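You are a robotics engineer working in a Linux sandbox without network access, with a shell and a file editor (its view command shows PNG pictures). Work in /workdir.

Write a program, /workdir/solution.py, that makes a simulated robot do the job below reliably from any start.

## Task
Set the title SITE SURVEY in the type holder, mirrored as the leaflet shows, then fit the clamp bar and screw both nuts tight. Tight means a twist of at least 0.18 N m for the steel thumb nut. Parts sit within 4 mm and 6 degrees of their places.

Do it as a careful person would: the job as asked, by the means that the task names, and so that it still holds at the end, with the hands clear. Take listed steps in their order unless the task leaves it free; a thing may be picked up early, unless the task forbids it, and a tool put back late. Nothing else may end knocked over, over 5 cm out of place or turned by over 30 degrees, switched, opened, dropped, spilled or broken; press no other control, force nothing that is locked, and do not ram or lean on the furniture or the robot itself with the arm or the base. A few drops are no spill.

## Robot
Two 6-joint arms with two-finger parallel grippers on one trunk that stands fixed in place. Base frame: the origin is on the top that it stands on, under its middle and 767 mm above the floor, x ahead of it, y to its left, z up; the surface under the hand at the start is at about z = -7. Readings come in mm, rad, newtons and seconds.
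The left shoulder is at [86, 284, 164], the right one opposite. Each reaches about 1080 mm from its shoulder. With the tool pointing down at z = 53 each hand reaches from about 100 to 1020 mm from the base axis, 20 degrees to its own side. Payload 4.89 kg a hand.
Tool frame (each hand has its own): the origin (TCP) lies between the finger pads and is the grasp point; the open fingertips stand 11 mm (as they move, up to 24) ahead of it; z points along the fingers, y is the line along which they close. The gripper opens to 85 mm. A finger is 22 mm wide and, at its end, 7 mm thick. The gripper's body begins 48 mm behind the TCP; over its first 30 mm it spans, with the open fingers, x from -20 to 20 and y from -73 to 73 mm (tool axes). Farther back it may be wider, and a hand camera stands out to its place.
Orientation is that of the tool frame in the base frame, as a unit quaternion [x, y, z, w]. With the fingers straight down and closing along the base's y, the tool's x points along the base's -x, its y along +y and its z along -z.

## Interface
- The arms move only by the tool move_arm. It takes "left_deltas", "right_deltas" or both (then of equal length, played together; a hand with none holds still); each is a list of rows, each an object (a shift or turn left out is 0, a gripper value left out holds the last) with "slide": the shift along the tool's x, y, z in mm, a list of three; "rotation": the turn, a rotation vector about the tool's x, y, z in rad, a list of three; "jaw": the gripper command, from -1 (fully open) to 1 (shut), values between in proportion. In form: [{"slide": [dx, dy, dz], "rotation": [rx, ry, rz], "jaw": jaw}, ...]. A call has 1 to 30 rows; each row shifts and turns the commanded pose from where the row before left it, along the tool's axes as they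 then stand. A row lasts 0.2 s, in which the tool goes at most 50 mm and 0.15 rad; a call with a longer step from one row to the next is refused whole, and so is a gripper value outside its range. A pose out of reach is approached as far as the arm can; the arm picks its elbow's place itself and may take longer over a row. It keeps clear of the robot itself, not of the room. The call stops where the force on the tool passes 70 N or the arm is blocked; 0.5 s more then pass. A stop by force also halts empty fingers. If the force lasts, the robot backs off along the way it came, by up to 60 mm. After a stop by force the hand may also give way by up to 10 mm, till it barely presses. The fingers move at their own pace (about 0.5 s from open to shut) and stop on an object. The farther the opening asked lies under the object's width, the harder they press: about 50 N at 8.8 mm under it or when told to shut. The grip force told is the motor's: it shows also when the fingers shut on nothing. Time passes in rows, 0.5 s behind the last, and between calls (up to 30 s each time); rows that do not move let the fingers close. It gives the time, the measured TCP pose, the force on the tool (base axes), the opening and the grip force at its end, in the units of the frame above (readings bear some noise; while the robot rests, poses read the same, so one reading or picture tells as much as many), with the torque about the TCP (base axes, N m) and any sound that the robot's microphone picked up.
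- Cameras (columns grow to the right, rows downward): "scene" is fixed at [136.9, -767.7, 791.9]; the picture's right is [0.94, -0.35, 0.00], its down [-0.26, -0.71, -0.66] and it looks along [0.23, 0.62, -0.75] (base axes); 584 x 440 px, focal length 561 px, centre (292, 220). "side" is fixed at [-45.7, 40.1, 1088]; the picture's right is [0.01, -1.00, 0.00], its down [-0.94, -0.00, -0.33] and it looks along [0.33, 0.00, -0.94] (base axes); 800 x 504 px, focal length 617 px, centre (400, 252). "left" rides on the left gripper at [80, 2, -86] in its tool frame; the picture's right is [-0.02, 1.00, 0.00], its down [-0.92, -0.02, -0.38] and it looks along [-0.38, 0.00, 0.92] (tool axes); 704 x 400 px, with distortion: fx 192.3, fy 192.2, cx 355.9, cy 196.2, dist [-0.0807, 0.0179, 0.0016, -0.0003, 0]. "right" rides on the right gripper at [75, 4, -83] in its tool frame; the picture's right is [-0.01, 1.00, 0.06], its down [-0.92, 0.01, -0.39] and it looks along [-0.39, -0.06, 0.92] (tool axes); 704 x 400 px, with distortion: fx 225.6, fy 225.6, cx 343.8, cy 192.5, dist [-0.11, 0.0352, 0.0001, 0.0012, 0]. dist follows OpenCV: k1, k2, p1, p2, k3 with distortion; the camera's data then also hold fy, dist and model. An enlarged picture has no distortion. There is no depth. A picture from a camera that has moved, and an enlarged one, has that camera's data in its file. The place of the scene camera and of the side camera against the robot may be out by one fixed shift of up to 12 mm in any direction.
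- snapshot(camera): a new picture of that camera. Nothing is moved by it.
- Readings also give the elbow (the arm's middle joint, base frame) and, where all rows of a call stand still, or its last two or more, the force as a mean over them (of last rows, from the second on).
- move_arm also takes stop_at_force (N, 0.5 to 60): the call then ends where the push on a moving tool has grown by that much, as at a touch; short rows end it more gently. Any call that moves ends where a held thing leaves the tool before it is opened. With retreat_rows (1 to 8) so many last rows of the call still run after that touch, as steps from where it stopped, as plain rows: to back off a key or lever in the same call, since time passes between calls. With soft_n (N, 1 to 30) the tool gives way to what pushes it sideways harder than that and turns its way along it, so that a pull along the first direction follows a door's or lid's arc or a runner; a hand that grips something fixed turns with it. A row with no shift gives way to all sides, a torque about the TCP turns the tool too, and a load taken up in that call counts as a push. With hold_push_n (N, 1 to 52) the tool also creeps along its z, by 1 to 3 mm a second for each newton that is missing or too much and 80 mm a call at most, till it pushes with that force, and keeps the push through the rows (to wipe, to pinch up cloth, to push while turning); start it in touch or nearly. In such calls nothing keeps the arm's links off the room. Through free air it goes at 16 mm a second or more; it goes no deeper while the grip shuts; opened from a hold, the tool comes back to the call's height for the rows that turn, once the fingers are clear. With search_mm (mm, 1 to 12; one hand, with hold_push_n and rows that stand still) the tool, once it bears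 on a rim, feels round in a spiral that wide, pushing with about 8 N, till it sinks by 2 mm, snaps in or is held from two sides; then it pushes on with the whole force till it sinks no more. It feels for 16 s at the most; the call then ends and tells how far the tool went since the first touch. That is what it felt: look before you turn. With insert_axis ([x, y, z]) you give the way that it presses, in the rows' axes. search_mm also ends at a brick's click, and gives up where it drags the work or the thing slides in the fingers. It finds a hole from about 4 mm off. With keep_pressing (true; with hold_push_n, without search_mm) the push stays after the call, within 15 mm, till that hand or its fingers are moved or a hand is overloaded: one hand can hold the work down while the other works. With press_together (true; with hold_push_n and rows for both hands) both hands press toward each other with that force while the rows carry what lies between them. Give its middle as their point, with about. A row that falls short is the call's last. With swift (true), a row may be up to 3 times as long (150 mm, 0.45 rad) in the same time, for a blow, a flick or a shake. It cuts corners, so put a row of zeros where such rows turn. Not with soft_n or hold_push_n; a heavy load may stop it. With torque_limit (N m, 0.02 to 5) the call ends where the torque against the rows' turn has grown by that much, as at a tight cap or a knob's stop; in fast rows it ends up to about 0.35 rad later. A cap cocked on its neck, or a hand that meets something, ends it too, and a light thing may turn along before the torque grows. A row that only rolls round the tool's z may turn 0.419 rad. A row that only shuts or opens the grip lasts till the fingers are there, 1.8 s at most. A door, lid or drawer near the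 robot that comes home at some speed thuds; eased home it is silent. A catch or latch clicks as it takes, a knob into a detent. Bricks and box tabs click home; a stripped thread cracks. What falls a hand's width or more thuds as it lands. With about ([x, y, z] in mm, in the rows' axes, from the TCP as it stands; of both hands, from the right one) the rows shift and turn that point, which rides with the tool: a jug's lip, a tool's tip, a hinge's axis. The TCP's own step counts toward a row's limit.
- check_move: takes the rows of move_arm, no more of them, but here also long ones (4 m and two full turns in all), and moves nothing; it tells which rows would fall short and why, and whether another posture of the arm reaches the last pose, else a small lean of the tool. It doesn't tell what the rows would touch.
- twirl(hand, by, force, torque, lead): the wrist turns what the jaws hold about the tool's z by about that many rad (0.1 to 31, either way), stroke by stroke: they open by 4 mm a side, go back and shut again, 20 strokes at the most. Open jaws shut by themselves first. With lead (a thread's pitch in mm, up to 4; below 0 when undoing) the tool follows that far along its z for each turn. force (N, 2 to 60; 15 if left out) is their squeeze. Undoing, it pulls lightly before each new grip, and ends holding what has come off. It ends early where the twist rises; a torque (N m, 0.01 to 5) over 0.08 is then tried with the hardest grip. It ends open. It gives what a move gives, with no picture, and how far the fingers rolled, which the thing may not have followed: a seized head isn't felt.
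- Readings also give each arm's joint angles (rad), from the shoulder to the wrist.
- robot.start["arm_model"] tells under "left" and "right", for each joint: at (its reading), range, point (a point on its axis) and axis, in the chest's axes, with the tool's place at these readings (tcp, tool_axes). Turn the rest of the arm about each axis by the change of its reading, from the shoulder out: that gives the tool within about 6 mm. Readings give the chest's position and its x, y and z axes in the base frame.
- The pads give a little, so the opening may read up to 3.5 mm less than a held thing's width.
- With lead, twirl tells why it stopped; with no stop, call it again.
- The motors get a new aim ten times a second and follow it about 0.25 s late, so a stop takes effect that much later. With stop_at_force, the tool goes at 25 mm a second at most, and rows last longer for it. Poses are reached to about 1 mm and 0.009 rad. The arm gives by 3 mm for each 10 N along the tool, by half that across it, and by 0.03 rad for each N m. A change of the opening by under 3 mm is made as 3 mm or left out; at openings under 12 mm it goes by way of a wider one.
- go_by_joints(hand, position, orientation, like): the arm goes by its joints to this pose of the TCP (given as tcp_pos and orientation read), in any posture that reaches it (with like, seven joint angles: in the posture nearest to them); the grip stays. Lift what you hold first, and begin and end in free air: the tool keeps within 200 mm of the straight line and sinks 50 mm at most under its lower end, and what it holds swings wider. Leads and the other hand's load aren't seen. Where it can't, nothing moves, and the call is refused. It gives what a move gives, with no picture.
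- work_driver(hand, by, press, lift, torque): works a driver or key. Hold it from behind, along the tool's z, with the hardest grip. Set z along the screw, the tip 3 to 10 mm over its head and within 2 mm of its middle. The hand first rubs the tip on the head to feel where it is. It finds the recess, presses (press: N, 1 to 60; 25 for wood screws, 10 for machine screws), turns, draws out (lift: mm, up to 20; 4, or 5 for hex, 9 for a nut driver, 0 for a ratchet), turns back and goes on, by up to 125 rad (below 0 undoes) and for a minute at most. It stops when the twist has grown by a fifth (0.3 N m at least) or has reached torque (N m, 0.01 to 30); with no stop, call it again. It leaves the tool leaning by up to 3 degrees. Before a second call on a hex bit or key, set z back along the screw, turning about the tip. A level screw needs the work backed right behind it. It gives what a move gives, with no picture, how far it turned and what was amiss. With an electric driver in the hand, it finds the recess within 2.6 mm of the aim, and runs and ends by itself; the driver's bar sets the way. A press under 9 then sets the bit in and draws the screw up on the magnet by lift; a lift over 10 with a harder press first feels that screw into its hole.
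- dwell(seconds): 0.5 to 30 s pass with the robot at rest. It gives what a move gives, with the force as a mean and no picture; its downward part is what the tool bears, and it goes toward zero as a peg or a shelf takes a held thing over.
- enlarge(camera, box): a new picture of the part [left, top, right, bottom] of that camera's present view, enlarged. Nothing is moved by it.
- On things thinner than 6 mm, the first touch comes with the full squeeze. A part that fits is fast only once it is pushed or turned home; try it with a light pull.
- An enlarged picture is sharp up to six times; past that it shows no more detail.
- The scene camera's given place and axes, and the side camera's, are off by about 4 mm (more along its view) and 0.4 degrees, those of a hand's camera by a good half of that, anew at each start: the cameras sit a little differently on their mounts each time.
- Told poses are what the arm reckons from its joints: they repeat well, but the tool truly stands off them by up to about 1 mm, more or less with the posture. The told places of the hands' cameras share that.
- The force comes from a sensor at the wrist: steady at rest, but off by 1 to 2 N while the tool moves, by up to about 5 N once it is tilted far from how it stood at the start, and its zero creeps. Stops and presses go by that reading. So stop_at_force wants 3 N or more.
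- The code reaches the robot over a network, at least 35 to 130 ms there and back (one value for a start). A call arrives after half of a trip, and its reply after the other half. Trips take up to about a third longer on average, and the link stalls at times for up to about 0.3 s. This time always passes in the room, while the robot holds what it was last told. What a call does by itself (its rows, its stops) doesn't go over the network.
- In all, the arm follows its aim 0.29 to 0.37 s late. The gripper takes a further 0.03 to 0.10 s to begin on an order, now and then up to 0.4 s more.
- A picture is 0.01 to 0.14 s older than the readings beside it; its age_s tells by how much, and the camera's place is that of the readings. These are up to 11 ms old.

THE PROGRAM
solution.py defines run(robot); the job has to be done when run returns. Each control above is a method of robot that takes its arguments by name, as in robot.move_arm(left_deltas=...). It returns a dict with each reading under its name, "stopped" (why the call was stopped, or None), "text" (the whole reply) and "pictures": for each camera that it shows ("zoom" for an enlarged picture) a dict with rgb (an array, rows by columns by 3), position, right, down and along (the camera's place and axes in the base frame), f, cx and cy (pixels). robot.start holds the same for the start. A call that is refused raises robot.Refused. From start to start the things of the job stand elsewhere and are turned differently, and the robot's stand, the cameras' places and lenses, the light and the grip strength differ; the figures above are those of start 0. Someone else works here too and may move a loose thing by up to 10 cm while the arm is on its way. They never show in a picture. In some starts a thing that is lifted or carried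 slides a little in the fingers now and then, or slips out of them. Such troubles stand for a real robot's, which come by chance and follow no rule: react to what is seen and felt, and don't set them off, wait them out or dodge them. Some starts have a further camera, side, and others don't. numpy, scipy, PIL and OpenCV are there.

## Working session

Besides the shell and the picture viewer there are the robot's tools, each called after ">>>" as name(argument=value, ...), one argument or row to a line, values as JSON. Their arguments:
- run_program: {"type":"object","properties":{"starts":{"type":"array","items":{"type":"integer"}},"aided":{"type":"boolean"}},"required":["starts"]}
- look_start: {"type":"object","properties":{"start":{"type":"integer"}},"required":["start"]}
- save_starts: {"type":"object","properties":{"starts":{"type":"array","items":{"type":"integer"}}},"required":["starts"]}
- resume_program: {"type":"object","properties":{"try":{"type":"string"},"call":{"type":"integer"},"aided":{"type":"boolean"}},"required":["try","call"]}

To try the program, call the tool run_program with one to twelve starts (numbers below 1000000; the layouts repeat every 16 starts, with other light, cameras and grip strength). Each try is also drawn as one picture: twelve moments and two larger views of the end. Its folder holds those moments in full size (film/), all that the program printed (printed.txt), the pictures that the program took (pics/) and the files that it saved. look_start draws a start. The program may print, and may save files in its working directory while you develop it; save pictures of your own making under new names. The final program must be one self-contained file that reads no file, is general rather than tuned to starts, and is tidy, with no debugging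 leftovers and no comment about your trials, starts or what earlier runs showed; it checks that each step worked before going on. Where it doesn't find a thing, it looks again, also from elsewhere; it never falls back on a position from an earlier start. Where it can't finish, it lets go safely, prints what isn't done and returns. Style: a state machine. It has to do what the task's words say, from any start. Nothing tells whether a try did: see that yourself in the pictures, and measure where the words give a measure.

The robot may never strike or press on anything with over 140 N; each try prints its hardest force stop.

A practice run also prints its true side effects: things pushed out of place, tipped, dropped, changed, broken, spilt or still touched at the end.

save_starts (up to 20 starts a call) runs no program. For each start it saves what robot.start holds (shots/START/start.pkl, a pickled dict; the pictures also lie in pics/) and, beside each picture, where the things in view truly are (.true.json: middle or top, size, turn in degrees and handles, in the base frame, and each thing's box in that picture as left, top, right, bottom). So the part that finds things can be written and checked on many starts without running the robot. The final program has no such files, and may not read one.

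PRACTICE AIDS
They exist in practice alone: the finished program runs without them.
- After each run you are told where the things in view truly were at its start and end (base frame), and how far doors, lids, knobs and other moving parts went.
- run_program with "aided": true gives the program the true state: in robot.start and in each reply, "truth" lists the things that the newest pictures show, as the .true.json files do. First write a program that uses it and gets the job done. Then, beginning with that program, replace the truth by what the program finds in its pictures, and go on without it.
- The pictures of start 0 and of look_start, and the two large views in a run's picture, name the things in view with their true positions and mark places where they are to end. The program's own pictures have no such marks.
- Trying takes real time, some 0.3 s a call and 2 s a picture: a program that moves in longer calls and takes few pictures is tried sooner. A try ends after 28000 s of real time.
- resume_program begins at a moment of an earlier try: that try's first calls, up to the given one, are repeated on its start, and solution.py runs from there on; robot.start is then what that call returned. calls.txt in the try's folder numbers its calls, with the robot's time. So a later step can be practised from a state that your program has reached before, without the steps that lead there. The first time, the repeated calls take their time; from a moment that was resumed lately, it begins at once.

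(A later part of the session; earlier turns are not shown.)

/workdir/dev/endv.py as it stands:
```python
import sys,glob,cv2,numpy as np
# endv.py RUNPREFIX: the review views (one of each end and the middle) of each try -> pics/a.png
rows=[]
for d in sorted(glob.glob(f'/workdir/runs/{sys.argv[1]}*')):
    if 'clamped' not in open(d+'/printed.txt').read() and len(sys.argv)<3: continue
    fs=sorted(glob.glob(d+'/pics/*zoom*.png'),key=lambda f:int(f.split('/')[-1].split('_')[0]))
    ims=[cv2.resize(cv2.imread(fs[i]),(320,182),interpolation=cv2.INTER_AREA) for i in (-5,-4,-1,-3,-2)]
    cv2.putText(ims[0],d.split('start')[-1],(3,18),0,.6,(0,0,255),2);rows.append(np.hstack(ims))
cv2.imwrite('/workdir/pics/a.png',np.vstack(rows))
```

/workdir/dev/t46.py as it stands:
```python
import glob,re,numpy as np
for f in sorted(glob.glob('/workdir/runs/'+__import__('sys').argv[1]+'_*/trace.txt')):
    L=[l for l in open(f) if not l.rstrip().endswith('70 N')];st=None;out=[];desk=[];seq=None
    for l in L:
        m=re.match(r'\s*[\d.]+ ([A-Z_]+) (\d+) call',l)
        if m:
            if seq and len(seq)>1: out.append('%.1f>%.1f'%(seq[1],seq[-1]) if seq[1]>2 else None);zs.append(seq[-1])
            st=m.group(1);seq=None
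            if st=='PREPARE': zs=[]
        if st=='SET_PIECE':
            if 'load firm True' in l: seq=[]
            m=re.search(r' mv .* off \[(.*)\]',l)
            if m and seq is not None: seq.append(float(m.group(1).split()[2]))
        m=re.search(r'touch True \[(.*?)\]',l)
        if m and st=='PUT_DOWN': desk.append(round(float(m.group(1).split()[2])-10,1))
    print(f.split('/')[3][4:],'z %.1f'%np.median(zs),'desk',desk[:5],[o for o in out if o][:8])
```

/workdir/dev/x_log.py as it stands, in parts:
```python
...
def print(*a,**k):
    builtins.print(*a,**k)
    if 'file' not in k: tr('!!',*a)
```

>>> run_program(
  starts=[1044,1072,1073,1074,1075,1078,1081,1082,1083,1085],
)

```text
start 1044: the program ran to its end; ended at 1420 s after 816 calls; force stops 0; side effects: none; picture: runs/035_start1044/film.png
truly, at the start (base frame, mm): type holder middle [314.0, 27.0, 8.0], turned -46.0 degrees; brass letter s middle [239.0, 323.0, 12.0], turned 6.0 degrees; brass letter i middle [360.0, -379.0, 6.0], turned 37.0 degrees; brass letter t middle [442.0, 165.0, 6.0], turned -39.0 degrees; brass letter e middle [430.0, 230.0, 6.0], turned 1.0 degrees; brass space middle [451.0, -269.0, 10.0], turned -58.0 degrees; brass letter s middle [265.0, -286.0, 12.0], turned 162.0 degrees; brass letter u middle [143.0, 277.0, 6.0], turned 2.0 degrees; brass letter r middle [167.0, -294.0, 6.0], turned -82.0 degrees; brass letter v middle [290.0, 335.0, 12.0], turned 26.0 degrees; brass letter e middle [281.0, 280.0, 12.0], turned 28.0 degrees; brass letter y middle [235.0, 252.0, 12.0], turned -143.0 degrees; clamp bar middle [307.0, -339.0, 17.0], turned -172.0 degrees; steel thumb nut middle [264.0, -191.0, 5.0], turned 59.0 degrees; steel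 thumb nut middle [301.0, -382.0, -1.0], turned 38.0 degrees; old report front cover spine middle [627.0, -508.0, 5.0], turned to 92.1 degrees (shut 0.0, open 90.0)
truly, at the end (base frame, mm): type holder middle [320.0, 22.0, 8.0], turned -46.0 degrees; brass letter s middle [379.0, -27.0, 17.0], turned -46.0 degrees; brass letter i middle [371.0, -19.0, 17.0], turned -46.0 degrees; brass letter t middle [362.0, -9.0, 17.0], turned -46.0 degrees; brass letter e middle [288.0, 67.0, 17.0], turned -46.0 degrees; brass space middle [343.0, 11.0, 15.0], turned -46.0 degrees; brass letter s middle [334.0, 20.0, 17.0], turned -46.0 degrees; brass letter u middle [323.0, 31.0, 17.0], turned -46.0 degrees; brass letter r middle [312.0, 43.0, 17.0], turned -46.0 degrees; brass letter v middle [300.0, 55.0, 17.0], turned -46.0 degrees; brass letter e middle [351.0, 1.0, 17.0], turned -46.0 degrees; brass letter y middle [277.0, 79.0, 17.0], turned -46.0 degrees; clamp bar middle [309.0, 13.0, 18.0], turned -46.0 degrees; steel thumb nut middle [229.0, 95.0, 22.0], turned 59.0 degrees; steel thumb nut middle [388.0, -71.0, 22.0], turned 12.0 degrees; brass letter n middle [324.0, 389.0, 12.0], turned -75.0 degrees
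truly, parts that move: old report front cover spine turns from 0 (shut) to 90 (open) degrees: 92.1 at the start, 92.1 to 92.1 on the way, 92.1 at the end; old report foot prong turns from 0 (shut) to 90 (open) degrees: 90 at the start, 90 to 90 on the way, 90 at the end; old report foot prong root turns from 0 (shut) to 75 (open) degrees: -0 at the start, -0 to -0 on the way, -0 at the end
The title is set and clamped.

start 1072: the program ran to its end; ended at 1311 s after 812 calls; force stops 0; side effects: none; picture: runs/035_start1072/film.png
truly, at the start (base frame, mm): type holder middle [351.0, -40.0, 7.0], turned 1.0 degrees; brass letter s middle [211.0, 250.0, 4.0], turned 68.0 degrees; brass letter i middle [301.0, -372.0, 10.0], turned 57.0 degrees; brass letter t middle [410.0, 184.0, 11.0], turned -3.0 degrees; brass letter e middle [227.0, 121.0, 4.0], turned 14.0 degrees; brass space middle [402.0, -296.0, 9.0], turned 56.0 degrees; brass letter s middle [414.0, 262.0, 11.0], turned 35.0 degrees; brass letter u middle [391.0, 289.0, 11.0], turned 8.0 degrees; brass letter r middle [364.0, -480.0, 4.0], turned -12.0 degrees; brass letter v middle [222.0, 313.0, 4.0], turned 40.0 degrees; brass letter e middle [187.0, -419.0, 10.0], turned -156.0 degrees; brass letter y middle [373.0, 75.0, 4.0], turned 2.0 degrees; clamp bar middle [218.0, -205.0, 6.0], turned -24.0 degrees; steel thumb nut middle [351.0, -326.0, 4.0], turned 63.0 degrees; steel thumb nut middle [210.0, -321.0, 4.0], turned 116.0 degrees; brass letter n middle [462.0, 273.0, 10.0], turned -97.0 degrees
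truly, at the end (base frame, mm): type holder middle [357.0, -39.0, 7.0], turned 1.0 degrees; brass letter s middle [368.0, -31.0, 15.0], turned 1.0 degrees; brass letter i middle [417.0, -30.0, 15.0], turned -179.0 degrees; brass letter t middle [405.0, -30.0, 15.0], turned 1.0 degrees; brass letter e middle [391.0, -30.0, 15.0], turned 1.0 degrees; brass space middle [379.0, -31.0, 13.0], turned 1.0 degrees; brass letter s middle [428.0, -29.0, 15.0], turned 1.0 degrees; brass letter u middle [354.0, -31.0, 15.0], turned 1.0 degrees; brass letter r middle [338.0, -32.0, 15.0], turned 1.0 degrees; brass letter v middle [321.0, -32.0, 15.0], turned 1.0 degrees; brass letter e middle [306.0, -32.0, 15.0], turned 1.0 degrees; brass letter y middle [290.0, -32.0, 15.0], turned 1.0 degrees; clamp bar middle [358.0, -53.0, 16.0], turned -179.0 degrees; steel thumb nut middle [465.0, -51.0, 20.0], turned -161.0 degrees; steel thumb nut middle [250.0, -55.0, 20.0], turned -104.0 degrees; clamp board middle [321.0, -343.0, -1.0], turned -94.0 degrees
truly, parts that move: punch lever turns from 0 (shut) to 25 (open) degrees: -0 at the start, -0 to -0 on the way, -0 at the end
The letter Y sits badly in the fingers and is taken anew.
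The letter Y sits badly in the fingers and is taken anew.
The title is set and clamped.

start 1073: the program ran to its end; ended at 1742 s after 1068 calls; force stops 0; side effects: none; picture: runs/035_start1073/film.png
truly, at the start (base frame, mm): type holder middle [393.0, 100.0, 9.0], turned 155.0 degrees; brass letter s middle [388.0, 240.0, 13.0], turned 105.0 degrees; brass letter i middle [454.0, -171.0, 13.0], turned 146.0 degrees; brass letter t middle [527.0, 279.0, 6.0], turned -43.0 degrees; brass letter e middle [477.0, 250.0, 13.0], turned -170.0 degrees; brass space middle [397.0, -217.0, 11.0], turned 166.0 degrees; brass letter s middle [495.0, 370.0, 13.0], turned 164.0 degrees; brass letter u middle [236.0, 359.0, 6.0], turned 81.0 degrees; brass letter r middle [240.0, -344.0, 13.0], turned 180.0 degrees; brass letter v middle [321.0, 436.0, 13.0], turned -47.0 degrees; brass letter e middle [427.0, -255.0, 13.0], turned -33.0 degrees; brass letter y middle [273.0, 277.0, 13.0], turned 53.0 degrees; clamp bar middle [295.0, -305.0, 18.0], turned 174.0 degrees; steel thumb nut middle [227.0, -252.0, 6.0], turned 20.0 degrees; steel thumb nut middle [415.0, -151.0, 6.0], turned 164.0 degrees; brass letter n middle [465.0, 379.0, 12.0], turned -96.0 degrees
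truly, at the end (base frame, mm): type holder middle [387.0, 100.0, 9.0], turned 156.0 degrees; brass letter s middle [372.0, 97.0, 18.0], turned 156.0 degrees; brass letter i middle [321.0, 120.0, 18.0], turned 156.0 degrees; brass letter t middle [334.0, 115.0, 18.0], turned 156.0 degrees; brass letter e middle [348.0, 108.0, 18.0], turned 156.0 degrees; brass space middle [360.0, 103.0, 17.0], turned -24.0 degrees; brass letter s middle [310.0, 126.0, 18.0], turned 156.0 degrees; brass letter u middle [387.0, 90.0, 18.0], turned 156.0 degrees; brass letter r middle [403.0, 83.0, 18.0], turned 156.0 degrees; brass letter v middle [420.0, 76.0, 18.0], turned 156.0 degrees; brass letter e middle [436.0, 68.0, 18.0], turned 156.0 degrees; brass letter y middle [452.0, 61.0, 18.0], turned 156.0 degrees; clamp bar middle [394.0, 114.0, 19.0], turned 156.0 degrees; steel thumb nut middle [504.0, 65.0, 24.0], turned -17.0 degrees; steel thumb nut middle [283.0, 165.0, 24.0], turned -178.0 degrees; brass letter n middle [465.0, 379.0, 12.0], turned -96.0 degrees
truly, parts that move: old report foot prong turns from 0 (shut) to 90 (open) degrees: 90 at the start, 90 to 90 on the way, 90 at the end
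The letter I sits badly in the fingers and is taken anew.
SET_PIECE: the left arm stopped: stopped in row 8 (left hand): the held thing left the tool; the commanded pose is now the measured one.
The letter R sits badly in the fingers and is taken anew.
The letter R sits badly in the fingers and is taken anew.
SET_PIECE: the left arm stopped: stopped in row 6 (left hand): the held thing left the tool; the commanded pose is now the measured one.
The title is set and clamped.

start 1074: the program ran to its end; ended at 1410 s after 847 calls; force stops 0; side effects: none; picture: runs/035_start1074/film.png
truly, at the start (base frame, mm): type holder middle [369.0, -101.0, 7.0], turned 176.0 degrees; brass letter s middle [307.0, 337.0, 11.0], turned -84.0 degrees; brass letter i middle [481.0, -230.0, 11.0], turned -85.0 degrees; brass letter t middle [459.0, 241.0, 5.0], turned -43.0 degrees; brass letter e middle [290.0, 129.0, 11.0], turned 107.0 degrees; brass space middle [393.0, -200.0, 9.0], turned 51.0 degrees; brass letter s middle [472.0, 183.0, 5.0], turned -20.0 degrees; brass letter u middle [199.0, 89.0, 2.0], turned 51.0 degrees; brass letter r middle [188.0, -256.0, 5.0], turned -143.0 degrees; brass letter v middle [163.0, 154.0, 5.0], turned -121.0 degrees; brass letter e middle [345.0, -247.0, 11.0], turned -30.0 degrees; brass letter y middle [326.0, 198.0, 11.0], turned 79.0 degrees; clamp bar middle [346.0, -420.0, 8.0], turned 120.0 degrees; steel thumb nut middle [290.0, -215.0, 5.0], turned -40.0 degrees; steel thumb nut middle [464.0, -295.0, 5.0], turned 108.0 degrees; pencil middle [611.0, 375.0, 67.0], turned -22.0 degrees
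truly, at the end (base frame, mm): type holder middle [367.0, -101.0, 7.0], turned 176.0 degrees; brass letter s middle [296.0, -104.0, 15.0], turned 176.0 degrees; brass letter i middle [306.0, -105.0, 15.0], turned 176.0 degrees; brass letter t middle [318.0, -105.0, 15.0], turned 176.0 degrees; brass letter e middle [332.0, -106.0, 15.0], turned 176.0 degrees; brass space middle [344.0, -107.0, 14.0], turned 176.0 degrees; brass letter s middle [355.0, -108.0, 15.0], turned 176.0 degrees; brass letter u middle [369.0, -109.0, 15.0], turned 176.0 degrees; brass letter r middle [385.0, -110.0, 15.0], turned 176.0 degrees; brass letter v middle [401.0, -111.0, 15.0], turned 176.0 degrees; brass letter e middle [416.0, -112.0, 15.0], turned 176.0 degrees; brass letter y middle [432.0, -113.0, 15.0], turned 176.0 degrees; clamp bar middle [367.0, -87.0, 16.0], turned 176.0 degrees; steel thumb nut middle [474.0, -95.0, 20.0], turned -170.0 degrees; steel thumb nut middle [262.0, -80.0, 20.0], turned -6.0 degrees; brass letter n middle [382.0, 315.0, 12.0], turned -86.0 degrees
truly, parts that move: old report foot prong turns from 0 (shut) to 90 (open) degrees: 90 at the start, 90 to 90 on the way, 90 at the end; old report foot prong root turns from 0 (shut) to 75 (open) degrees: -0 at the start, -0 to -0 on the way, -0 at the end
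The letter E sits badly in the fingers and is taken anew.
SET_PIECE: the left arm stopped: stopped in row 6 (left hand): the held thing left the tool; the commanded pose is now the measured one.
The title is set and clamped.

start 1075: the program ran to its end; ended at 1055 s after 660 calls; force stops 0; side effects: none; picture: runs/035_start1075/film.png
truly, at the start (base frame, mm): type holder middle [349.0, 26.0, 6.0], turned 1.0 degrees; brass letter s middle [485.0, 224.0, 3.0], turned -124.0 degrees; brass letter i middle [410.0, -230.0, 9.0], turned -141.0 degrees; brass letter t middle [495.0, 161.0, 3.0], turned 178.0 degrees; brass letter e middle [290.0, -248.0, 9.0], turned 103.0 degrees; brass space middle [333.0, 370.0, 8.0], turned 88.0 degrees; brass letter s middle [383.0, 163.0, 9.0], turned -109.0 degrees; brass letter u middle [181.0, 287.0, 3.0], turned 12.0 degrees; brass letter r middle [330.0, -178.0, 3.0], turned -90.0 degrees; brass letter v middle [353.0, -376.0, 9.0], turned 106.0 degrees; brass letter e middle [384.0, -177.0, 3.0], turned -177.0 degrees; brass letter y middle [362.0, -288.0, 9.0], turned -31.0 degrees; clamp bar middle [292.0, 218.0, 12.0], turned 80.0 degrees; steel thumb nut middle [413.0, 297.0, 3.0], turned 122.0 degrees; steel thumb nut middle [344.0, 159.0, 3.0], turned 102.0 degrees; pencil middle [633.0, 395.0, 72.0], turned -10.0 degrees
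truly, at the end (base frame, mm): type holder middle [350.0, 28.0, 6.0], turned 0.0 degrees; brass letter s middle [361.0, 36.0, 14.0], turned 0.0 degrees; brass letter i middle [411.0, 36.0, 14.0], turned -180.0 degrees; brass letter t middle [399.0, 36.0, 14.0], turned 0.0 degrees; brass letter e middle [385.0, 36.0, 14.0], turned 0.0 degrees; brass space middle [372.0, 36.0, 13.0], turned -180.0 degrees; brass letter s middle [422.0, 36.0, 14.0], turned 0.0 degrees; brass letter u middle [346.0, 36.0, 14.0], turned 0.0 degrees; brass letter r middle [330.0, 36.0, 14.0], turned 0.0 degrees; brass letter v middle [314.0, 35.0, 14.0], turned 0.0 degrees; brass letter e middle [299.0, 35.0, 14.0], turned 0.0 degrees; brass letter y middle [283.0, 35.0, 14.0], turned 0.0 degrees; clamp bar middle [349.0, 13.0, 15.0], turned 0.0 degrees; steel thumb nut middle [241.0, 13.0, 19.0], turned 76.0 degrees; steel thumb nut middle [458.0, 14.0, 19.0], turned 101.0 degrees; punch lever middle [262.0, 704.0, 104.0], turned to -0.0 degrees (shut 0.0, open 25.0)
truly, parts that move: punch lever turns from 0 (shut) to 25 (open) degrees: -0 at the start, -0 to -0 on the way, -0 at the end
The title is set and clamped.

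start 1078: the program ran to its end; ended at 1422 s after 938 calls; force stops 0; side effects: none; picture: runs/035_start1078/film.png
truly, at the start (base frame, mm): type holder middle [356.0, 22.0, 11.0], turned -179.0 degrees; brass letter s middle [220.0, 346.0, 9.0], turned -124.0 degrees; brass letter i middle [481.0, -215.0, 15.0], turned -156.0 degrees; brass letter t middle [402.0, -307.0, 15.0], turned -121.0 degrees; brass letter e middle [481.0, 183.0, 15.0], turned -92.0 degrees; brass space middle [349.0, -306.0, 13.0], turned -41.0 degrees; brass letter s middle [341.0, 309.0, 15.0], turned -102.0 degrees; brass letter u middle [365.0, 416.0, 9.0], turned 135.0 degrees; brass letter r middle [382.0, -216.0, 15.0], turned -45.0 degrees; brass letter v middle [504.0, 251.0, 12.0], turned 135.0 degrees; brass letter e middle [431.0, 289.0, 15.0], turned -132.0 degrees; brass letter y middle [357.0, 187.0, 15.0], turned -42.0 degrees; clamp bar middle [186.0, -309.0, 14.0], turned 168.0 degrees; steel thumb nut middle [183.0, -150.0, 3.0], turned -72.0 degrees; steel thumb nut middle [381.0, -361.0, 9.0], turned -28.0 degrees; type leaflet middle [672.0, 43.0, 130.0], turned -78.0 degrees
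truly, at the end (base frame, mm): type holder middle [350.0, 26.0, 11.0], turned 179.0 degrees; brass letter s middle [277.0, 20.0, 20.0], turned 179.0 degrees; brass letter i middle [289.0, 20.0, 20.0], turned 179.0 degrees; brass letter t middle [301.0, 19.0, 20.0], turned 179.0 degrees; brass letter e middle [402.0, 18.0, 20.0], turned 179.0 degrees; brass space middle [327.0, 19.0, 18.0], turned -1.0 degrees; brass letter s middle [339.0, 19.0, 20.0], turned 179.0 degrees; brass letter u middle [354.0, 19.0, 20.0], turned 179.0 degrees; brass letter r middle [370.0, 18.0, 20.0], turned 179.0 degrees; brass letter v middle [387.0, 18.0, 20.0], turned 179.0 degrees; brass letter e middle [315.0, 19.0, 20.0], turned 179.0 degrees; brass letter y middle [419.0, 17.0, 20.0], turned 179.0 degrees; clamp bar middle [350.0, 41.0, 21.0], turned 179.0 degrees; steel thumb nut middle [459.0, 39.0, 24.0], turned 83.0 degrees; steel thumb nut middle [241.0, 43.0, 24.0], turned -166.0 degrees; brass letter n middle [457.0, 332.0, 14.0], turned -91.0 degrees
truly, parts that move: old report foot prong turns from 0 (shut) to 90 (open) degrees: 90 at the start, 90 to 90 on the way, 90 at the end; old report foot prong root turns from 0 (shut) to 75 (open) degrees: -0 at the start, -0 to -0 on the way, -0 at the end
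START_NUT: the thumb nut has not caught the thread.
The title is set and clamped.

start 1081: the program ran to its end; ended at 1457 s after 874 calls; force stops 0; side effects: none; picture: runs/035_start1081/film.png
truly, at the start (base frame, mm): type holder middle [333.0, 59.0, 12.0], turned 33.0 degrees; brass letter s middle [173.0, 268.0, 15.0], turned -150.0 degrees; brass letter i middle [354.0, -105.0, 10.0], turned -156.0 degrees; brass letter t middle [233.0, 410.0, 15.0], turned -168.0 degrees; brass letter e middle [290.0, 443.0, 10.0], turned 117.0 degrees; brass space middle [251.0, -277.0, 14.0], turned -120.0 degrees; brass letter s middle [219.0, 265.0, 15.0], turned 180.0 degrees; brass letter u middle [410.0, 367.0, 10.0], turned 102.0 degrees; brass letter r middle [265.0, -363.0, 16.0], turned 168.0 degrees; brass letter v middle [285.0, 240.0, 15.0], turned -5.0 degrees; brass letter e middle [202.0, -270.0, 10.0], turned -76.0 degrees; brass letter y middle [206.0, 353.0, 15.0], turned -180.0 degrees; clamp bar middle [380.0, -317.0, 21.0], turned 8.0 degrees; steel thumb nut middle [403.0, -243.0, 9.0], turned -52.0 degrees; steel thumb nut middle [193.0, -209.0, 3.0], turned -101.0 degrees; punch lever middle [289.0, 809.0, 109.0], turned to -0.0 degrees (shut 0.0, open 25.0)
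truly, at the end (base frame, mm): type holder middle [333.0, 59.0, 12.0], turned 33.0 degrees; brass letter s middle [393.0, 108.0, 21.0], turned 33.0 degrees; brass letter i middle [383.0, 102.0, 21.0], turned 33.0 degrees; brass letter t middle [372.0, 95.0, 21.0], turned 33.0 degrees; brass letter e middle [360.0, 87.0, 21.0], turned 33.0 degrees; brass space middle [349.0, 80.0, 19.0], turned 33.0 degrees; brass letter s middle [339.0, 73.0, 21.0], turned 33.0 degrees; brass letter u middle [326.0, 65.0, 21.0], turned 33.0 degrees; brass letter r middle [312.0, 55.0, 21.0], turned 33.0 degrees; brass letter v middle [298.0, 46.0, 21.0], turned 33.0 degrees; brass letter e middle [284.0, 37.0, 21.0], turned 33.0 degrees; brass letter y middle [270.0, 27.0, 21.0], turned 33.0 degrees; clamp bar middle [342.0, 46.0, 22.0], turned 33.0 degrees; steel thumb nut middle [246.0, -16.0, 26.0], turned -17.0 degrees; steel thumb nut middle [437.0, 110.0, 26.0], turned -48.0 degrees; brass letter n middle [332.0, 380.0, 16.0], turned -84.0 degrees
truly, parts that move: punch lever turns from 0 (shut) to 25 (open) degrees: -0 at the start, -0 to -0 on the way, -0 at the end; old report foot prong turns from 0 (shut) to 90 (open) degrees: 90 at the start, 90 to 90 on the way, 90 at the end
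The space sits badly in the fingers and is taken anew.
The title is set and clamped.

start 1082: the program ran to its end; ended at 1449 s after 843 calls; force stops 0; side effects: none; picture: runs/035_start1082/film.png
truly, at the start (base frame, mm): type holder middle [451.0, 45.0, 11.0], turned -61.0 degrees; brass letter s middle [320.0, 372.0, 15.0], turned 24.0 degrees; brass letter i middle [197.0, -224.0, 8.0], turned -109.0 degrees; brass letter t middle [544.0, 280.0, 4.0], turned -146.0 degrees; brass letter e middle [370.0, 324.0, 15.0], turned -172.0 degrees; brass space middle [214.0, -109.0, 7.0], turned -126.0 degrees; brass letter s middle [289.0, 236.0, 15.0], turned -112.0 degrees; brass letter u middle [341.0, -283.0, 14.0], turned -176.0 degrees; brass letter r middle [519.0, -161.0, 7.0], turned -91.0 degrees; brass letter v middle [504.0, 353.0, 15.0], turned 166.0 degrees; brass letter e middle [450.0, 371.0, 15.0], turned -5.0 degrees; brass letter y middle [230.0, 238.0, 8.0], turned -168.0 degrees; clamp bar middle [467.0, -327.0, 17.0], turned 19.0 degrees; steel thumb nut middle [448.0, -267.0, 8.0], turned -56.0 degrees; steel thumb nut middle [332.0, -189.0, 8.0], turned -155.0 degrees; pencil middle [698.0, 422.0, 73.0], turned 3.0 degrees
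truly, at the end (base frame, mm): type holder middle [452.0, 41.0, 11.0], turned -61.0 degrees; brass letter s middle [494.0, -20.0, 19.0], turned -61.0 degrees; brass letter i middle [489.0, -10.0, 19.0], turned 119.0 degrees; brass letter t middle [483.0, 1.0, 19.0], turned -61.0 degrees; brass letter e middle [434.0, 90.0, 19.0], turned -61.0 degrees; brass space middle [470.0, 24.0, 18.0], turned -61.0 degrees; brass letter s middle [464.0, 35.0, 19.0], turned -61.0 degrees; brass letter u middle [457.0, 48.0, 19.0], turned -61.0 degrees; brass letter r middle [449.0, 62.0, 19.0], turned -61.0 degrees; brass letter v middle [441.0, 76.0, 19.0], turned -61.0 degrees; brass letter e middle [476.0, 13.0, 19.0], turned -61.0 degrees; brass letter y middle [426.0, 105.0, 19.0], turned -61.0 degrees; clamp bar middle [440.0, 34.0, 20.0], turned -61.0 degrees; steel thumb nut middle [387.0, 130.0, 24.0], turned 89.0 degrees; steel thumb nut middle [492.0, -63.0, 24.0], turned -17.0 degrees; cover letter middle [297.0, -569.0, -2.0], its own corners [[181.0, -701.0, -2.0], [397.0, -714.0, -2.0], [413.0, -436.0, -2.0], [198.0, -423.0, -3.0]], 100% lying open
The thumb nut sits badly in the fingers and is taken anew.
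The title is set and clamped.

start 1083: the program ran to its end; ended at 1438 s after 902 calls; force stops 0; side effects: none; picture: runs/035_start1083/film.png
truly, at the start (base frame, mm): type holder middle [395.0, 14.0, 5.0], turned -27.0 degrees; brass letter s middle [259.0, 281.0, 8.0], turned 160.0 degrees; brass letter i middle [340.0, 273.0, 8.0], turned 133.0 degrees; brass letter t middle [258.0, 132.0, 2.0], turned 49.0 degrees; brass letter e middle [469.0, 336.0, 2.0], turned 125.0 degrees; brass space middle [532.0, -260.0, 6.0], turned -125.0 degrees; brass letter s middle [329.0, -231.0, 8.0], turned 30.0 degrees; brass letter u middle [475.0, 244.0, 2.0], turned 22.0 degrees; brass letter r middle [499.0, -381.0, 2.0], turned 12.0 degrees; brass letter v middle [398.0, 390.0, 8.0], turned 50.0 degrees; brass letter e middle [552.0, -168.0, 2.0], turned -168.0 degrees; brass letter y middle [276.0, 398.0, 2.0], turned -45.0 degrees; clamp bar middle [288.0, -346.0, 6.0], turned -136.0 degrees; steel thumb nut middle [476.0, -245.0, 2.0], turned -168.0 degrees; steel thumb nut middle [250.0, -157.0, -4.0], turned -83.0 degrees; type leaflet middle [675.0, 110.0, 119.0], turned -97.0 degrees
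truly, at the end (base frame, mm): type holder middle [403.0, 12.0, 5.0], turned -27.0 degrees; brass letter s middle [471.0, -14.0, 13.0], turned -27.0 degrees; brass letter i middle [461.0, -9.0, 13.0], turned 153.0 degrees; brass letter t middle [450.0, -3.0, 13.0], turned -27.0 degrees; brass letter e middle [438.0, 3.0, 13.0], turned -27.0 degrees; brass space middle [427.0, 8.0, 11.0], turned -27.0 degrees; brass letter s middle [417.0, 14.0, 13.0], turned -27.0 degrees; brass letter u middle [404.0, 20.0, 13.0], turned -27.0 degrees; brass letter r middle [389.0, 27.0, 13.0], turned -27.0 degrees; brass letter v middle [374.0, 35.0, 13.0], turned -27.0 degrees; brass letter e middle [361.0, 42.0, 13.0], turned -27.0 degrees; brass letter y middle [346.0, 49.0, 13.0], turned -27.0 degrees; clamp bar middle [396.0, -1.0, 14.0], turned -27.0 degrees; steel thumb nut middle [299.0, 48.0, 18.0], turned 120.0 degrees; steel thumb nut middle [493.0, -50.0, 18.0], turned 169.0 degrees; brass letter n middle [387.0, 354.0, 9.0], turned -80.0 degrees
PICK: the right arm stopped: stopped in row 3 (right hand): the held thing left the tool; the commanded pose is now the measured one.
PUT_DOWN: the left arm stopped: stopped in row 4 (left hand): the held thing left the tool; the commanded pose is now the measured one.
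The title is set and clamped.

start 1085: the program ran to its end; ended at 1570 s after 891 calls; force stops 0; side effects: none; picture: runs/035_start1085/film.png
truly, at the start (base frame, mm): type holder middle [383.0, 25.0, 11.0], turned -119.0 degrees; brass letter s middle [195.0, 277.0, 8.0], turned -75.0 degrees; brass letter i middle [527.0, -369.0, 8.0], turned 45.0 degrees; brass letter t middle [204.0, 421.0, 7.0], turned 3.0 degrees; brass letter e middle [491.0, 226.0, 4.0], turned -8.0 degrees; brass space middle [272.0, -293.0, 12.0], turned -96.0 degrees; brass letter s middle [411.0, 446.0, 8.0], turned -107.0 degrees; brass letter u middle [483.0, 328.0, 8.0], turned 29.0 degrees; brass letter r middle [256.0, 161.0, 14.0], turned -98.0 degrees; brass letter v middle [422.0, -183.0, 14.0], turned -18.0 degrees; brass letter e middle [325.0, -299.0, 14.0], turned -67.0 degrees; brass letter y middle [195.0, 142.0, 8.0], turned 171.0 degrees; clamp bar middle [381.0, -387.0, 12.0], turned -86.0 degrees; steel thumb nut middle [405.0, -168.0, 8.0], turned 50.0 degrees; steel thumb nut middle [246.0, -195.0, 8.0], turned -55.0 degrees; pencil middle [633.0, 425.0, 76.0], turned 32.0 degrees
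truly, at the end (base frame, mm): type holder middle [381.0, 23.0, 11.0], turned -120.0 degrees; brass letter s middle [383.0, 9.0, 19.0], turned -120.0 degrees; brass letter i middle [357.0, -36.0, 19.0], turned -120.0 degrees; brass letter t middle [363.0, -25.0, 19.0], turned -120.0 degrees; brass letter e middle [371.0, -12.0, 19.0], turned -120.0 degrees; brass space middle [377.0, -2.0, 17.0], turned 60.0 degrees; brass letter s middle [352.0, -46.0, 19.0], turned -120.0 degrees; brass letter u middle [390.0, 22.0, 19.0], turned -120.0 degrees; brass letter r middle [398.0, 36.0, 19.0], turned -120.0 degrees; brass letter v middle [406.0, 51.0, 19.0], turned -120.0 degrees; brass letter e middle [414.0, 65.0, 19.0], turned -119.0 degrees; brass letter y middle [422.0, 79.0, 19.0], turned -120.0 degrees; clamp bar middle [369.0, 31.0, 20.0], turned 60.0 degrees; steel thumb nut middle [423.0, 127.0, 24.0], turned 13.0 degrees; steel thumb nut middle [313.0, -67.0, 24.0], turned -98.0 degrees; brass letter n middle [403.0, 380.0, 14.0], turned -80.0 degrees
truly, parts that move: old report foot prong turns from 0 (shut) to 90 (open) degrees: 90 at the start, 90 to 90 on the way, 90 at the end
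The letter R sits badly in the fingers and is taken anew.
The letter R sits badly in the fingers and is taken anew.
The title is set and clamped.
```

```bash
cd /workdir; for r in runs/035*; do echo -n "$r: "; grep -E ' tq| twist' $r/trace.txt | awk '{if($2=="tq")printf "%s ",$3; else printf "| "}'; echo; done; python3 dev/t46.py 035; python3 dev/endv.py 035
```

```text
runs/035_start1044: | -0.12 0.16 0.14 0.13 0.00 -0.13 -0.08 0.37 0.21 0.18 0.20 0.13 0.50 -0.04 | | -0.15 0.04 0.38 0.20 0.21 0.18 0.59 0.19 | 
runs/035_start1072: | -0.05 0.01 0.02 0.10 0.20 0.21 0.23 0.29 0.31 0.32 0.08 | | 0.09 0.19 0.28 0.27 0.33 0.25 0.37 0.24 | 
runs/035_start1073: | -0.08 0.28 0.26 0.34 -0.10 | | 0.24 0.28 0.09 0.39 -0.10 | 
runs/035_start1074: | -0.02 0.11 0.09 0.14 0.17 0.18 0.19 0.25 0.27 0.28 0.32 0.20 0.36 0.09 | | 0.03 0.28 0.28 0.24 0.25 0.25 0.22 0.19 0.14 0.13 0.17 0.21 0.30 0.31 0.36 0.21 | 
runs/035_start1075: | -0.01 0.19 0.19 0.27 0.19 0.17 0.16 0.14 0.21 0.20 0.24 0.26 0.33 0.08 | | -0.04 0.14 0.16 0.18 0.25 0.27 0.31 0.24 0.23 0.19 0.18 0.15 0.16 0.23 0.26 0.37 -0.05 | 
runs/035_start1078: | -0.20 0.32 0.06 0.36 -0.04 | | -0.09 0.03 0.21 0.14 0.20 0.20 0.30 0.30 0.39 0.19 0.29 0.48 0.13 | 
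runs/035_start1081: | 0.12 0.24 0.24 0.24 0.33 0.28 0.18 0.44 0.14 | | -0.21 0.31 0.24 0.24 0.15 0.47 0.50 0.26 | 
runs/035_start1082: | -0.09 -0.03 0.24 0.05 0.23 0.22 0.26 0.19 0.34 0.26 0.24 0.45 -0.05 | | 0.11 0.02 0.25 0.19 0.18 0.36 0.17 0.44 0.32 | 
runs/035_start1083: | -0.04 0.03 -0.03 0.05 0.12 0.20 0.22 0.22 0.27 0.28 0.13 | | 0.00 0.18 0.26 0.21 0.21 0.18 0.14 0.09 0.07 0.02 0.05 0.13 0.28 0.29 0.16 | 
runs/035_start1085: | 0.00 0.08 0.08 0.06 0.06 0.06 0.06 0.14 0.15 0.19 0.22 0.21 0.26 0.27 0.34 0.34 0.23 | | 0.06 0.13 0.14 0.12 0.12 0.10 0.16 0.14 0.04 0.09 0.20 0.21 0.25 0.30 0.39 0.33 0.19 | 
start1044 z 0.6 desk [-0.6, 0.4, -0.6, -0.1, -0.3] ['2.0>0.3']
start1072 z 0.9 desk [-0.0, 0.7, -0.6, -0.3, -1.9] []
start1073 z 1.0 desk [-1.0, 0.3, -0.7, -0.2, -0.0] []
start1074 z 1.0 desk [-0.0, 1.7, 1.5, -1.1, -0.4] []
start1075 z 0.8 desk [-1.2] []
start1078 z 1.0 desk [-0.3, -0.7, -4.6, -0.2, 1.3] ['2.2>0.8']
start1081 z 0.9 desk [0.3, 0.1, 0.2, -0.1, -2.2] ['2.1>1.0']
start1082 z 0.7 desk [0.1, 0.7, 0.3, 1.3, 0.8] ['2.1>0.7']
start1083 z 0.6 desk [-0.3, 0.4, -0.2] []
start1085 z 0.8 desk [0.5, -1.1, 0.6, -0.6, 1.2] []
```

View /workdir/pics/a.png

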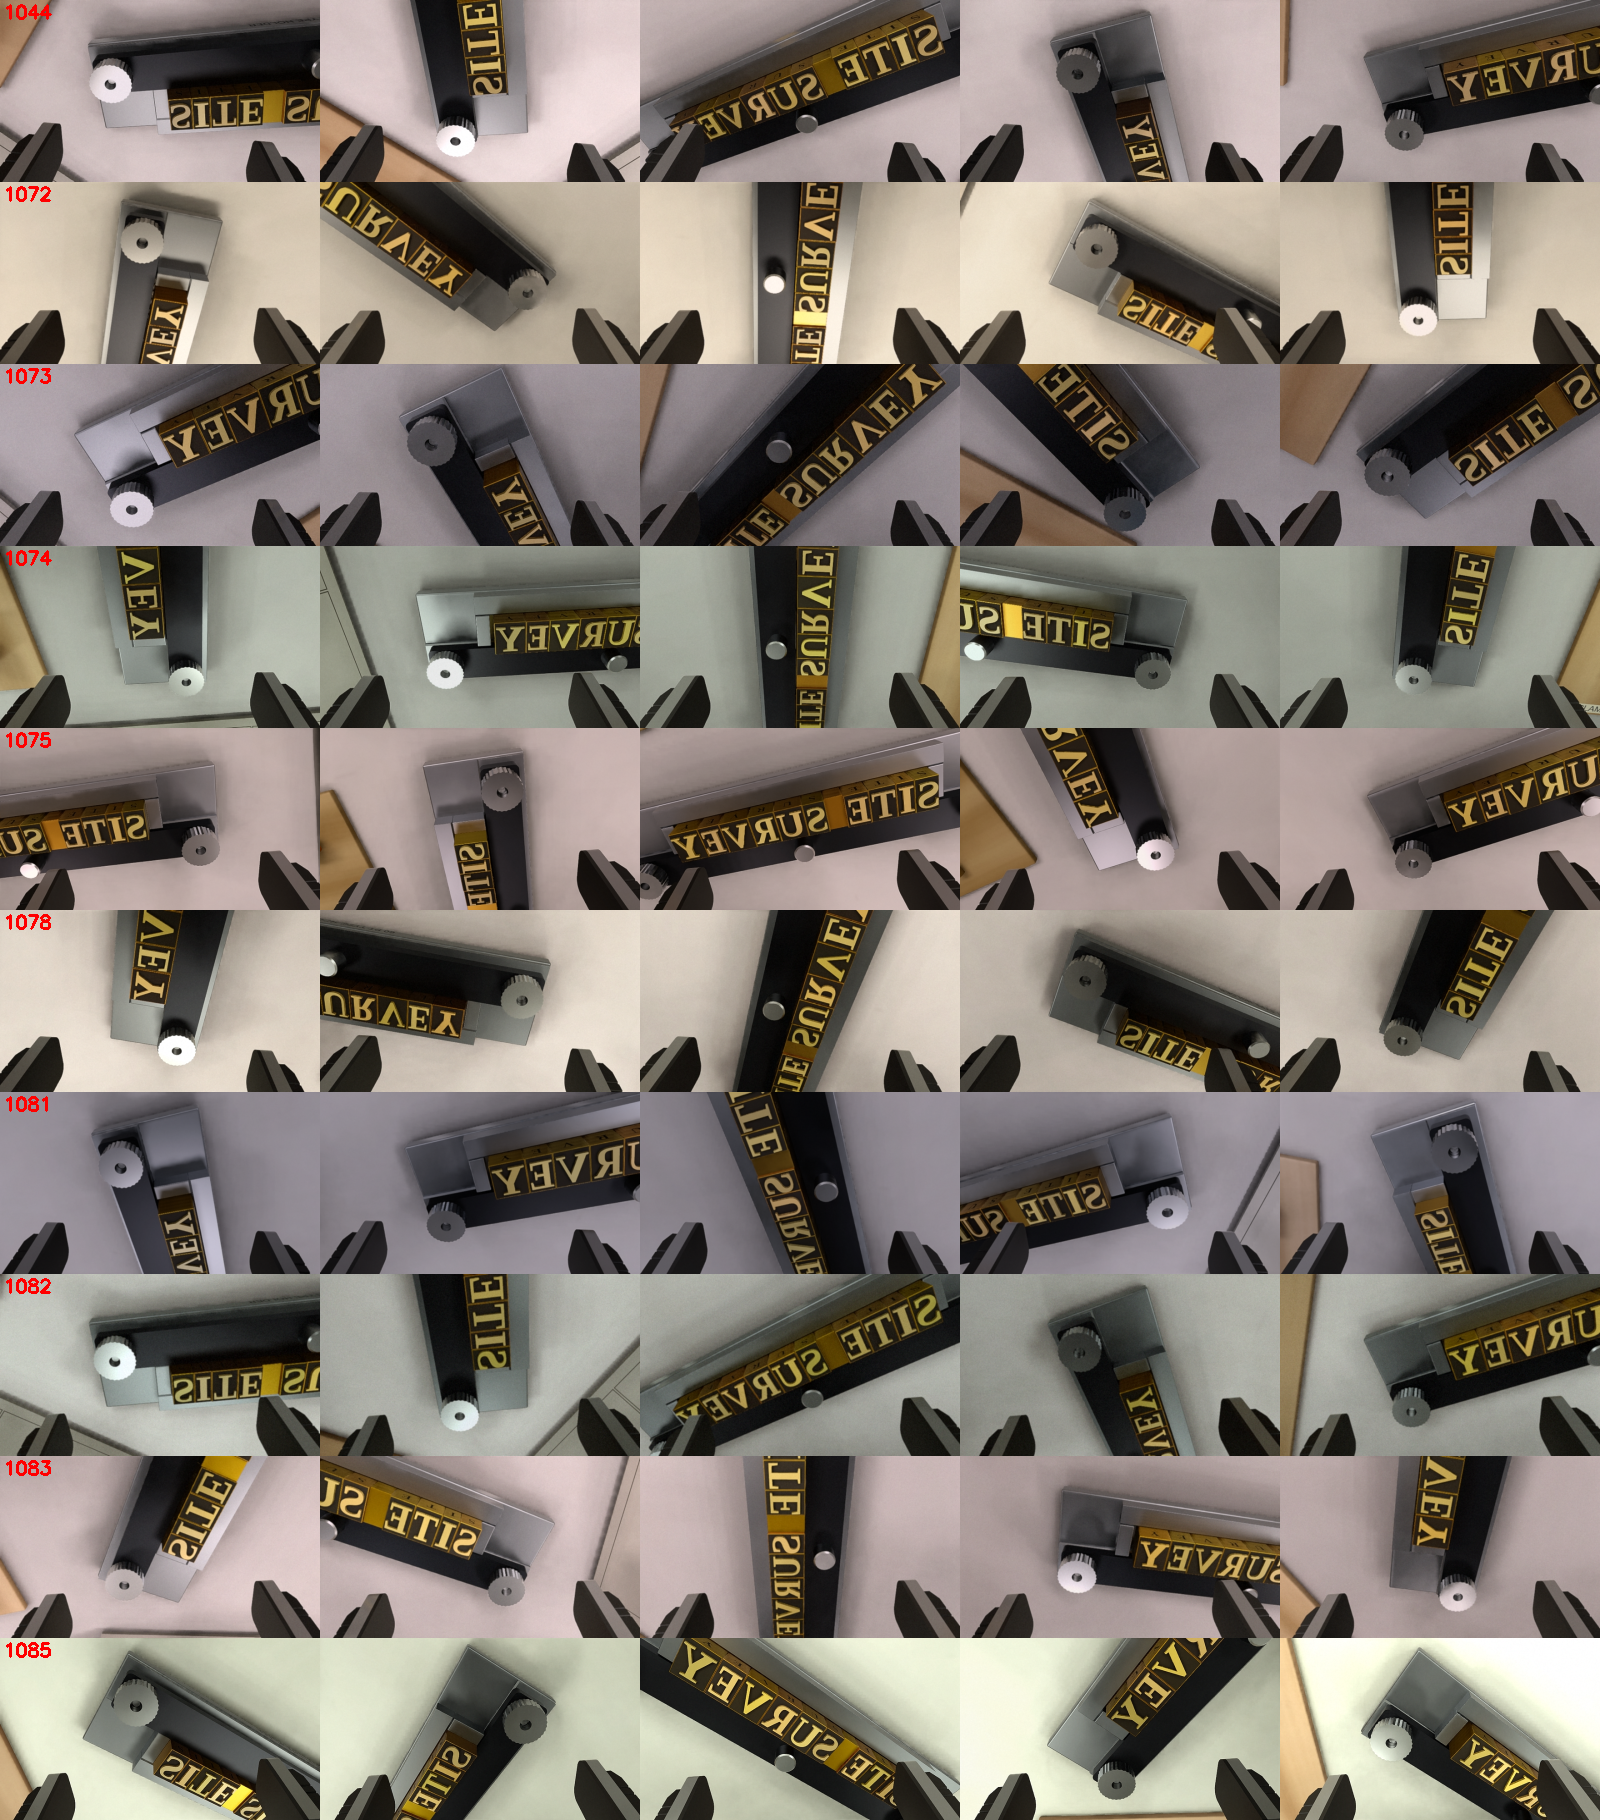

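```bash
cd /workdir; ls dev/x*.py; ls -d runs/023* runs/024*; tail -40 runs/024*/solution.py; cat runs/024*/printed.txt | head -30; for s in 1083 1073; do grep -E 'TIGHTEN|twist \(|VERIFY 1[23]|LEAVE' runs/035_start$s/trace.txt | cut -c1-170; done
```

```text
dev/x1.py
dev/x2.py
dev/x3.py
dev/x4.py
dev/x5.py
dev/x6.py
dev/x_common.py
dev/x_log.py
dev/xv.py
runs/023_start210
runs/024_start210
import numpy as np
from scipy.spatial.transform import Rotation as R
def run(robot):
    s=robot.start
    h='left' if s['left_tcp_pos'][2]<s['right_tcp_pos'][2] else 'right'
    def mv(rows,**k):
        r=robot.move_arm(**{h+'_deltas':rows},**k)
        return r[h+'_ft_torque'][2]
    z=[mv([{}]*3) for _ in range(5)]
    mv([{'jaw':1},{},{},{}])
    t=[mv([{'rotation':[0,0,-0.015]}]) for i in range(14)]
    print('zero',np.mean(z),'undoing',t,np.mean(t))
    mv([{'jaw':0},{},{},{}])
zero -0.012 undoing [-0.15, -0.25, -0.25, -0.28, -0.28, -0.31, -0.33, -0.29, -0.3, -0.28, -0.28, -0.28, -0.3, -0.28] -0.27571428571428575
1113.4 TIGHTEN 12 call 774 cpu 128
1126.6   twist (40, 0.3) True [ 0.16 -0.21  0.13] [ 2.3 -1.3 -0.4] [495.9 -50.2  40.7] roll -24.92
1129.8 VERIFY 12 call 788 cpu 128
1389.4 TIGHTEN 13 call 864 cpu 130
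1406.3   twist (40, 0.3) True [-0.17 -0.34  0.16] [ 5.3 -2.6  0.2] [302.   49.2  39.1] roll -33.88
1409.2 VERIFY 13 call 882 cpu 130
1426.2 LEAVE 14 call 900 cpu 137
1387.5 TIGHTEN 12 call 935 cpu 125
1394.8   twist (40, 0.3) True [-0.35 -0.34 -0.1 ] [-0.3 -2.   0.4] [285.2 166.6  45.9] roll -12.74
1397.5 VERIFY 12 call 943 cpu 125
1708.0 TIGHTEN 13 call 1041 cpu 130
1715.6   twist (40, 0.3) True [ 0.25 -0.09 -0.1 ] [ 1.8 -7.   2.9] [504.9  65.2  46. ] roll -11.65
1718.1 VERIFY 13 call 1049 cpu 130
1730.6 LEAVE 14 call 1066 cpu 135
```

```bash
cd /workdir; cat > solution.py <<'E'
import numpy as np
from scipy.spatial.transform import Rotation as R
def run(robot):
    s=dict(robot.start)
    h='left' if s['left_tcp_pos'][2]<s['right_tcp_pos'][2] else 'right'
    def mv(rows,**k):
        r=robot.move_arm(**{h+'_deltas':rows},**k);s.update(r)
        if r['stopped']: print(r['stopped'])
        return r[h+'_ft_torque'][2]
    def go(p,n):
        d=R.from_quat(s[h+'_orientation']).inv().apply(np.array(p)-s[h+'_tcp_pos'])
        mv([{'slide':(d/n).tolist()}]*n)
    def undo():
        mv([{'jaw':0.2},{},{}])
        z=[mv([{}]*3) for _ in range(4)]
        mv([{'jaw':1},{},{}]);mv([{}]*5,hold_push_n=14)
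        t=[mv([{'rotation':[0,0,-0.015]}]) for i in range(24)]
        mv([{}]*5,hold_push_n=1)
        print(s[h+'_tcp_pos'],s[h+'_finger_gap'],'zero',z,'undoing',t)
        mv([{'jaw':0.2},{},{}])
    undo()
    p=np.array(s[h+'_tcp_pos'])
    other=np.array([494.5,-50,40.7]) if p[0]<400 else np.array([284.5,165.5,45.9])
    go(p+(0,0,50),3);go(other+(0,0,50),8);go(other,8)
    undo()
    go(other+(0,0,60),3)
E
```

```text
(no output)
```

>>> resume_program(
  try="035_start1083",
  call=880,
)

```text
start 1083: the program ran to its end; ended at 1487 s after 70 calls; force stops 0; side effects: th nut2 was turned back after it was tightened; picture: runs/036_start1083/film.png
truly, at the start (base frame, mm): type holder middle [395.0, 14.0, 5.0], turned -27.0 degrees; brass letter s middle [259.0, 281.0, 8.0], turned 160.0 degrees; brass letter i middle [340.0, 273.0, 8.0], turned 133.0 degrees; brass letter t middle [258.0, 132.0, 2.0], turned 49.0 degrees; brass letter e middle [469.0, 336.0, 2.0], turned 125.0 degrees; brass space middle [532.0, -260.0, 6.0], turned -125.0 degrees; brass letter s middle [329.0, -231.0, 8.0], turned 30.0 degrees; brass letter u middle [475.0, 244.0, 2.0], turned 22.0 degrees; brass letter r middle [499.0, -381.0, 2.0], turned 12.0 degrees; brass letter v middle [398.0, 390.0, 8.0], turned 50.0 degrees; brass letter e middle [552.0, -168.0, 2.0], turned -168.0 degrees; brass letter y middle [276.0, 398.0, 2.0], turned -45.0 degrees; clamp bar middle [288.0, -346.0, 6.0], turned -136.0 degrees; steel thumb nut middle [476.0, -245.0, 2.0], turned -168.0 degrees; steel thumb nut middle [250.0, -157.0, -4.0], turned -83.0 degrees; type leaflet middle [675.0, 110.0, 119.0], turned -97.0 degrees
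truly, at the end (base frame, mm): type holder middle [403.0, 12.0, 5.0], turned -27.0 degrees; brass letter s middle [471.0, -14.0, 13.0], turned -27.0 degrees; brass letter i middle [461.0, -9.0, 13.0], turned 153.0 degrees; brass letter t middle [450.0, -4.0, 13.0], turned -27.0 degrees; brass letter e middle [438.0, 3.0, 13.0], turned -27.0 degrees; brass space middle [427.0, 8.0, 11.0], turned -27.0 degrees; brass letter s middle [417.0, 14.0, 13.0], turned -27.0 degrees; brass letter u middle [404.0, 20.0, 13.0], turned -27.0 degrees; brass letter r middle [389.0, 27.0, 13.0], turned -27.0 degrees; brass letter v middle [374.0, 35.0, 13.0], turned -27.0 degrees; brass letter e middle [361.0, 42.0, 13.0], turned -27.0 degrees; brass letter y middle [346.0, 49.0, 13.0], turned -27.0 degrees; clamp bar middle [396.0, -1.0, 14.0], turned -27.0 degrees; steel thumb nut middle [299.0, 48.0, 18.0], turned 139.0 degrees; steel thumb nut middle [493.0, -50.0, 18.0], turned -171.0 degrees; brass letter l middle [497.0, -173.0, 9.0], turned -84.0 degrees
[302.0, 49.8, 38.5] 22.3 zero [-0.03, -0.03, -0.03, -0.03] undoing [-0.19, -0.19, -0.29, -0.24, -0.22, -0.2, -0.24, -0.24, -0.21, -0.2, -0.22, -0.22, -0.2, -0.09, -0.17, -0.1, -0.14, -0.11, -0.14, -0.12, -0.06, -0.11, -0.09, -0.07]
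[494.4, -49.7, 40.0] 22.9 zero [-0.02, -0.02, -0.03, -0.03] undoing [-0.24, -0.28, -0.28, -0.17, -0.2, -0.17, -0.21, -0.22, -0.17, -0.11, -0.18, -0.18, -0.18, -0.14, -0.15, -0.11, -0.1, -0.09, -0.08, -0.1, -0.07, -0.09, -0.08, -0.07]
```

>>> resume_program(
  try="035_start1073",
  call=1047,
)

```text
start 1073: the program ran to its end; ended at 1792 s after 70 calls; force stops 0; side effects: none; picture: runs/037_start1073/film.png
truly, at the start (base frame, mm): type holder middle [393.0, 100.0, 9.0], turned 155.0 degrees; brass letter s middle [388.0, 240.0, 13.0], turned 105.0 degrees; brass letter i middle [454.0, -171.0, 13.0], turned 146.0 degrees; brass letter t middle [527.0, 279.0, 6.0], turned -43.0 degrees; brass letter e middle [477.0, 250.0, 13.0], turned -170.0 degrees; brass space middle [397.0, -217.0, 11.0], turned 166.0 degrees; brass letter s middle [495.0, 370.0, 13.0], turned 164.0 degrees; brass letter u middle [236.0, 359.0, 6.0], turned 81.0 degrees; brass letter r middle [240.0, -344.0, 13.0], turned 180.0 degrees; brass letter v middle [321.0, 436.0, 13.0], turned -47.0 degrees; brass letter e middle [427.0, -255.0, 13.0], turned -33.0 degrees; brass letter y middle [273.0, 277.0, 13.0], turned 53.0 degrees; clamp bar middle [295.0, -305.0, 18.0], turned 174.0 degrees; steel thumb nut middle [227.0, -252.0, 6.0], turned 20.0 degrees; steel thumb nut middle [415.0, -151.0, 6.0], turned 164.0 degrees; brass letter n middle [465.0, 379.0, 12.0], turned -96.0 degrees
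truly, at the end (base frame, mm): type holder middle [387.0, 101.0, 9.0], turned 156.0 degrees; brass letter s middle [372.0, 98.0, 18.0], turned 156.0 degrees; brass letter i middle [321.0, 121.0, 18.0], turned 156.0 degrees; brass letter t middle [334.0, 115.0, 18.0], turned 156.0 degrees; brass letter e middle [348.0, 109.0, 18.0], turned 156.0 degrees; brass space middle [360.0, 103.0, 17.0], turned -24.0 degrees; brass letter s middle [310.0, 126.0, 18.0], turned 156.0 degrees; brass letter u middle [387.0, 91.0, 18.0], turned 156.0 degrees; brass letter r middle [403.0, 84.0, 18.0], turned 156.0 degrees; brass letter v middle [420.0, 77.0, 18.0], turned 156.0 degrees; brass letter e middle [436.0, 69.0, 18.0], turned 156.0 degrees; brass letter y middle [452.0, 62.0, 18.0], turned 156.0 degrees; clamp bar middle [394.0, 115.0, 19.0], turned 156.0 degrees; steel thumb nut middle [504.0, 66.0, 24.0], turned -1.0 degrees; steel thumb nut middle [283.0, 165.0, 24.0], turned -160.0 degrees; brass letter o middle [447.0, 232.0, 11.0], turned -98.0 degrees
truly, parts that move: old report foot prong turns from 0 (shut) to 90 (open) degrees: 90 at the start, 90 to 90 on the way, 90 at the end
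[504.5, 66.4, 42.8] 24.8 zero [-0.03, -0.02, -0.03, -0.03] undoing [0.02, -0.17, -0.25, -0.06, -0.29, -0.31, -0.15, -0.19, -0.06, 0.02, -0.25, 0.02, 0.04, -0.02, -0.18, -0.03, 0.0, 0.15, -0.07, -0.01, 0.08, -0.1, -0.1, -0.1]
[284.1, 166.3, 43.4] 24.8 zero [-0.01, -0.03, -0.02, -0.02] undoing [0.02, -0.26, -0.13, 0.01, -0.06, -0.24, -0.21, -0.08, -0.29, -0.02, 0.05, -0.19, -0.2, 0.02, -0.19, 0.02, -0.17, 0.11, -0.14, -0.13, -0.03, 0.04, -0.04, 0.01]
```

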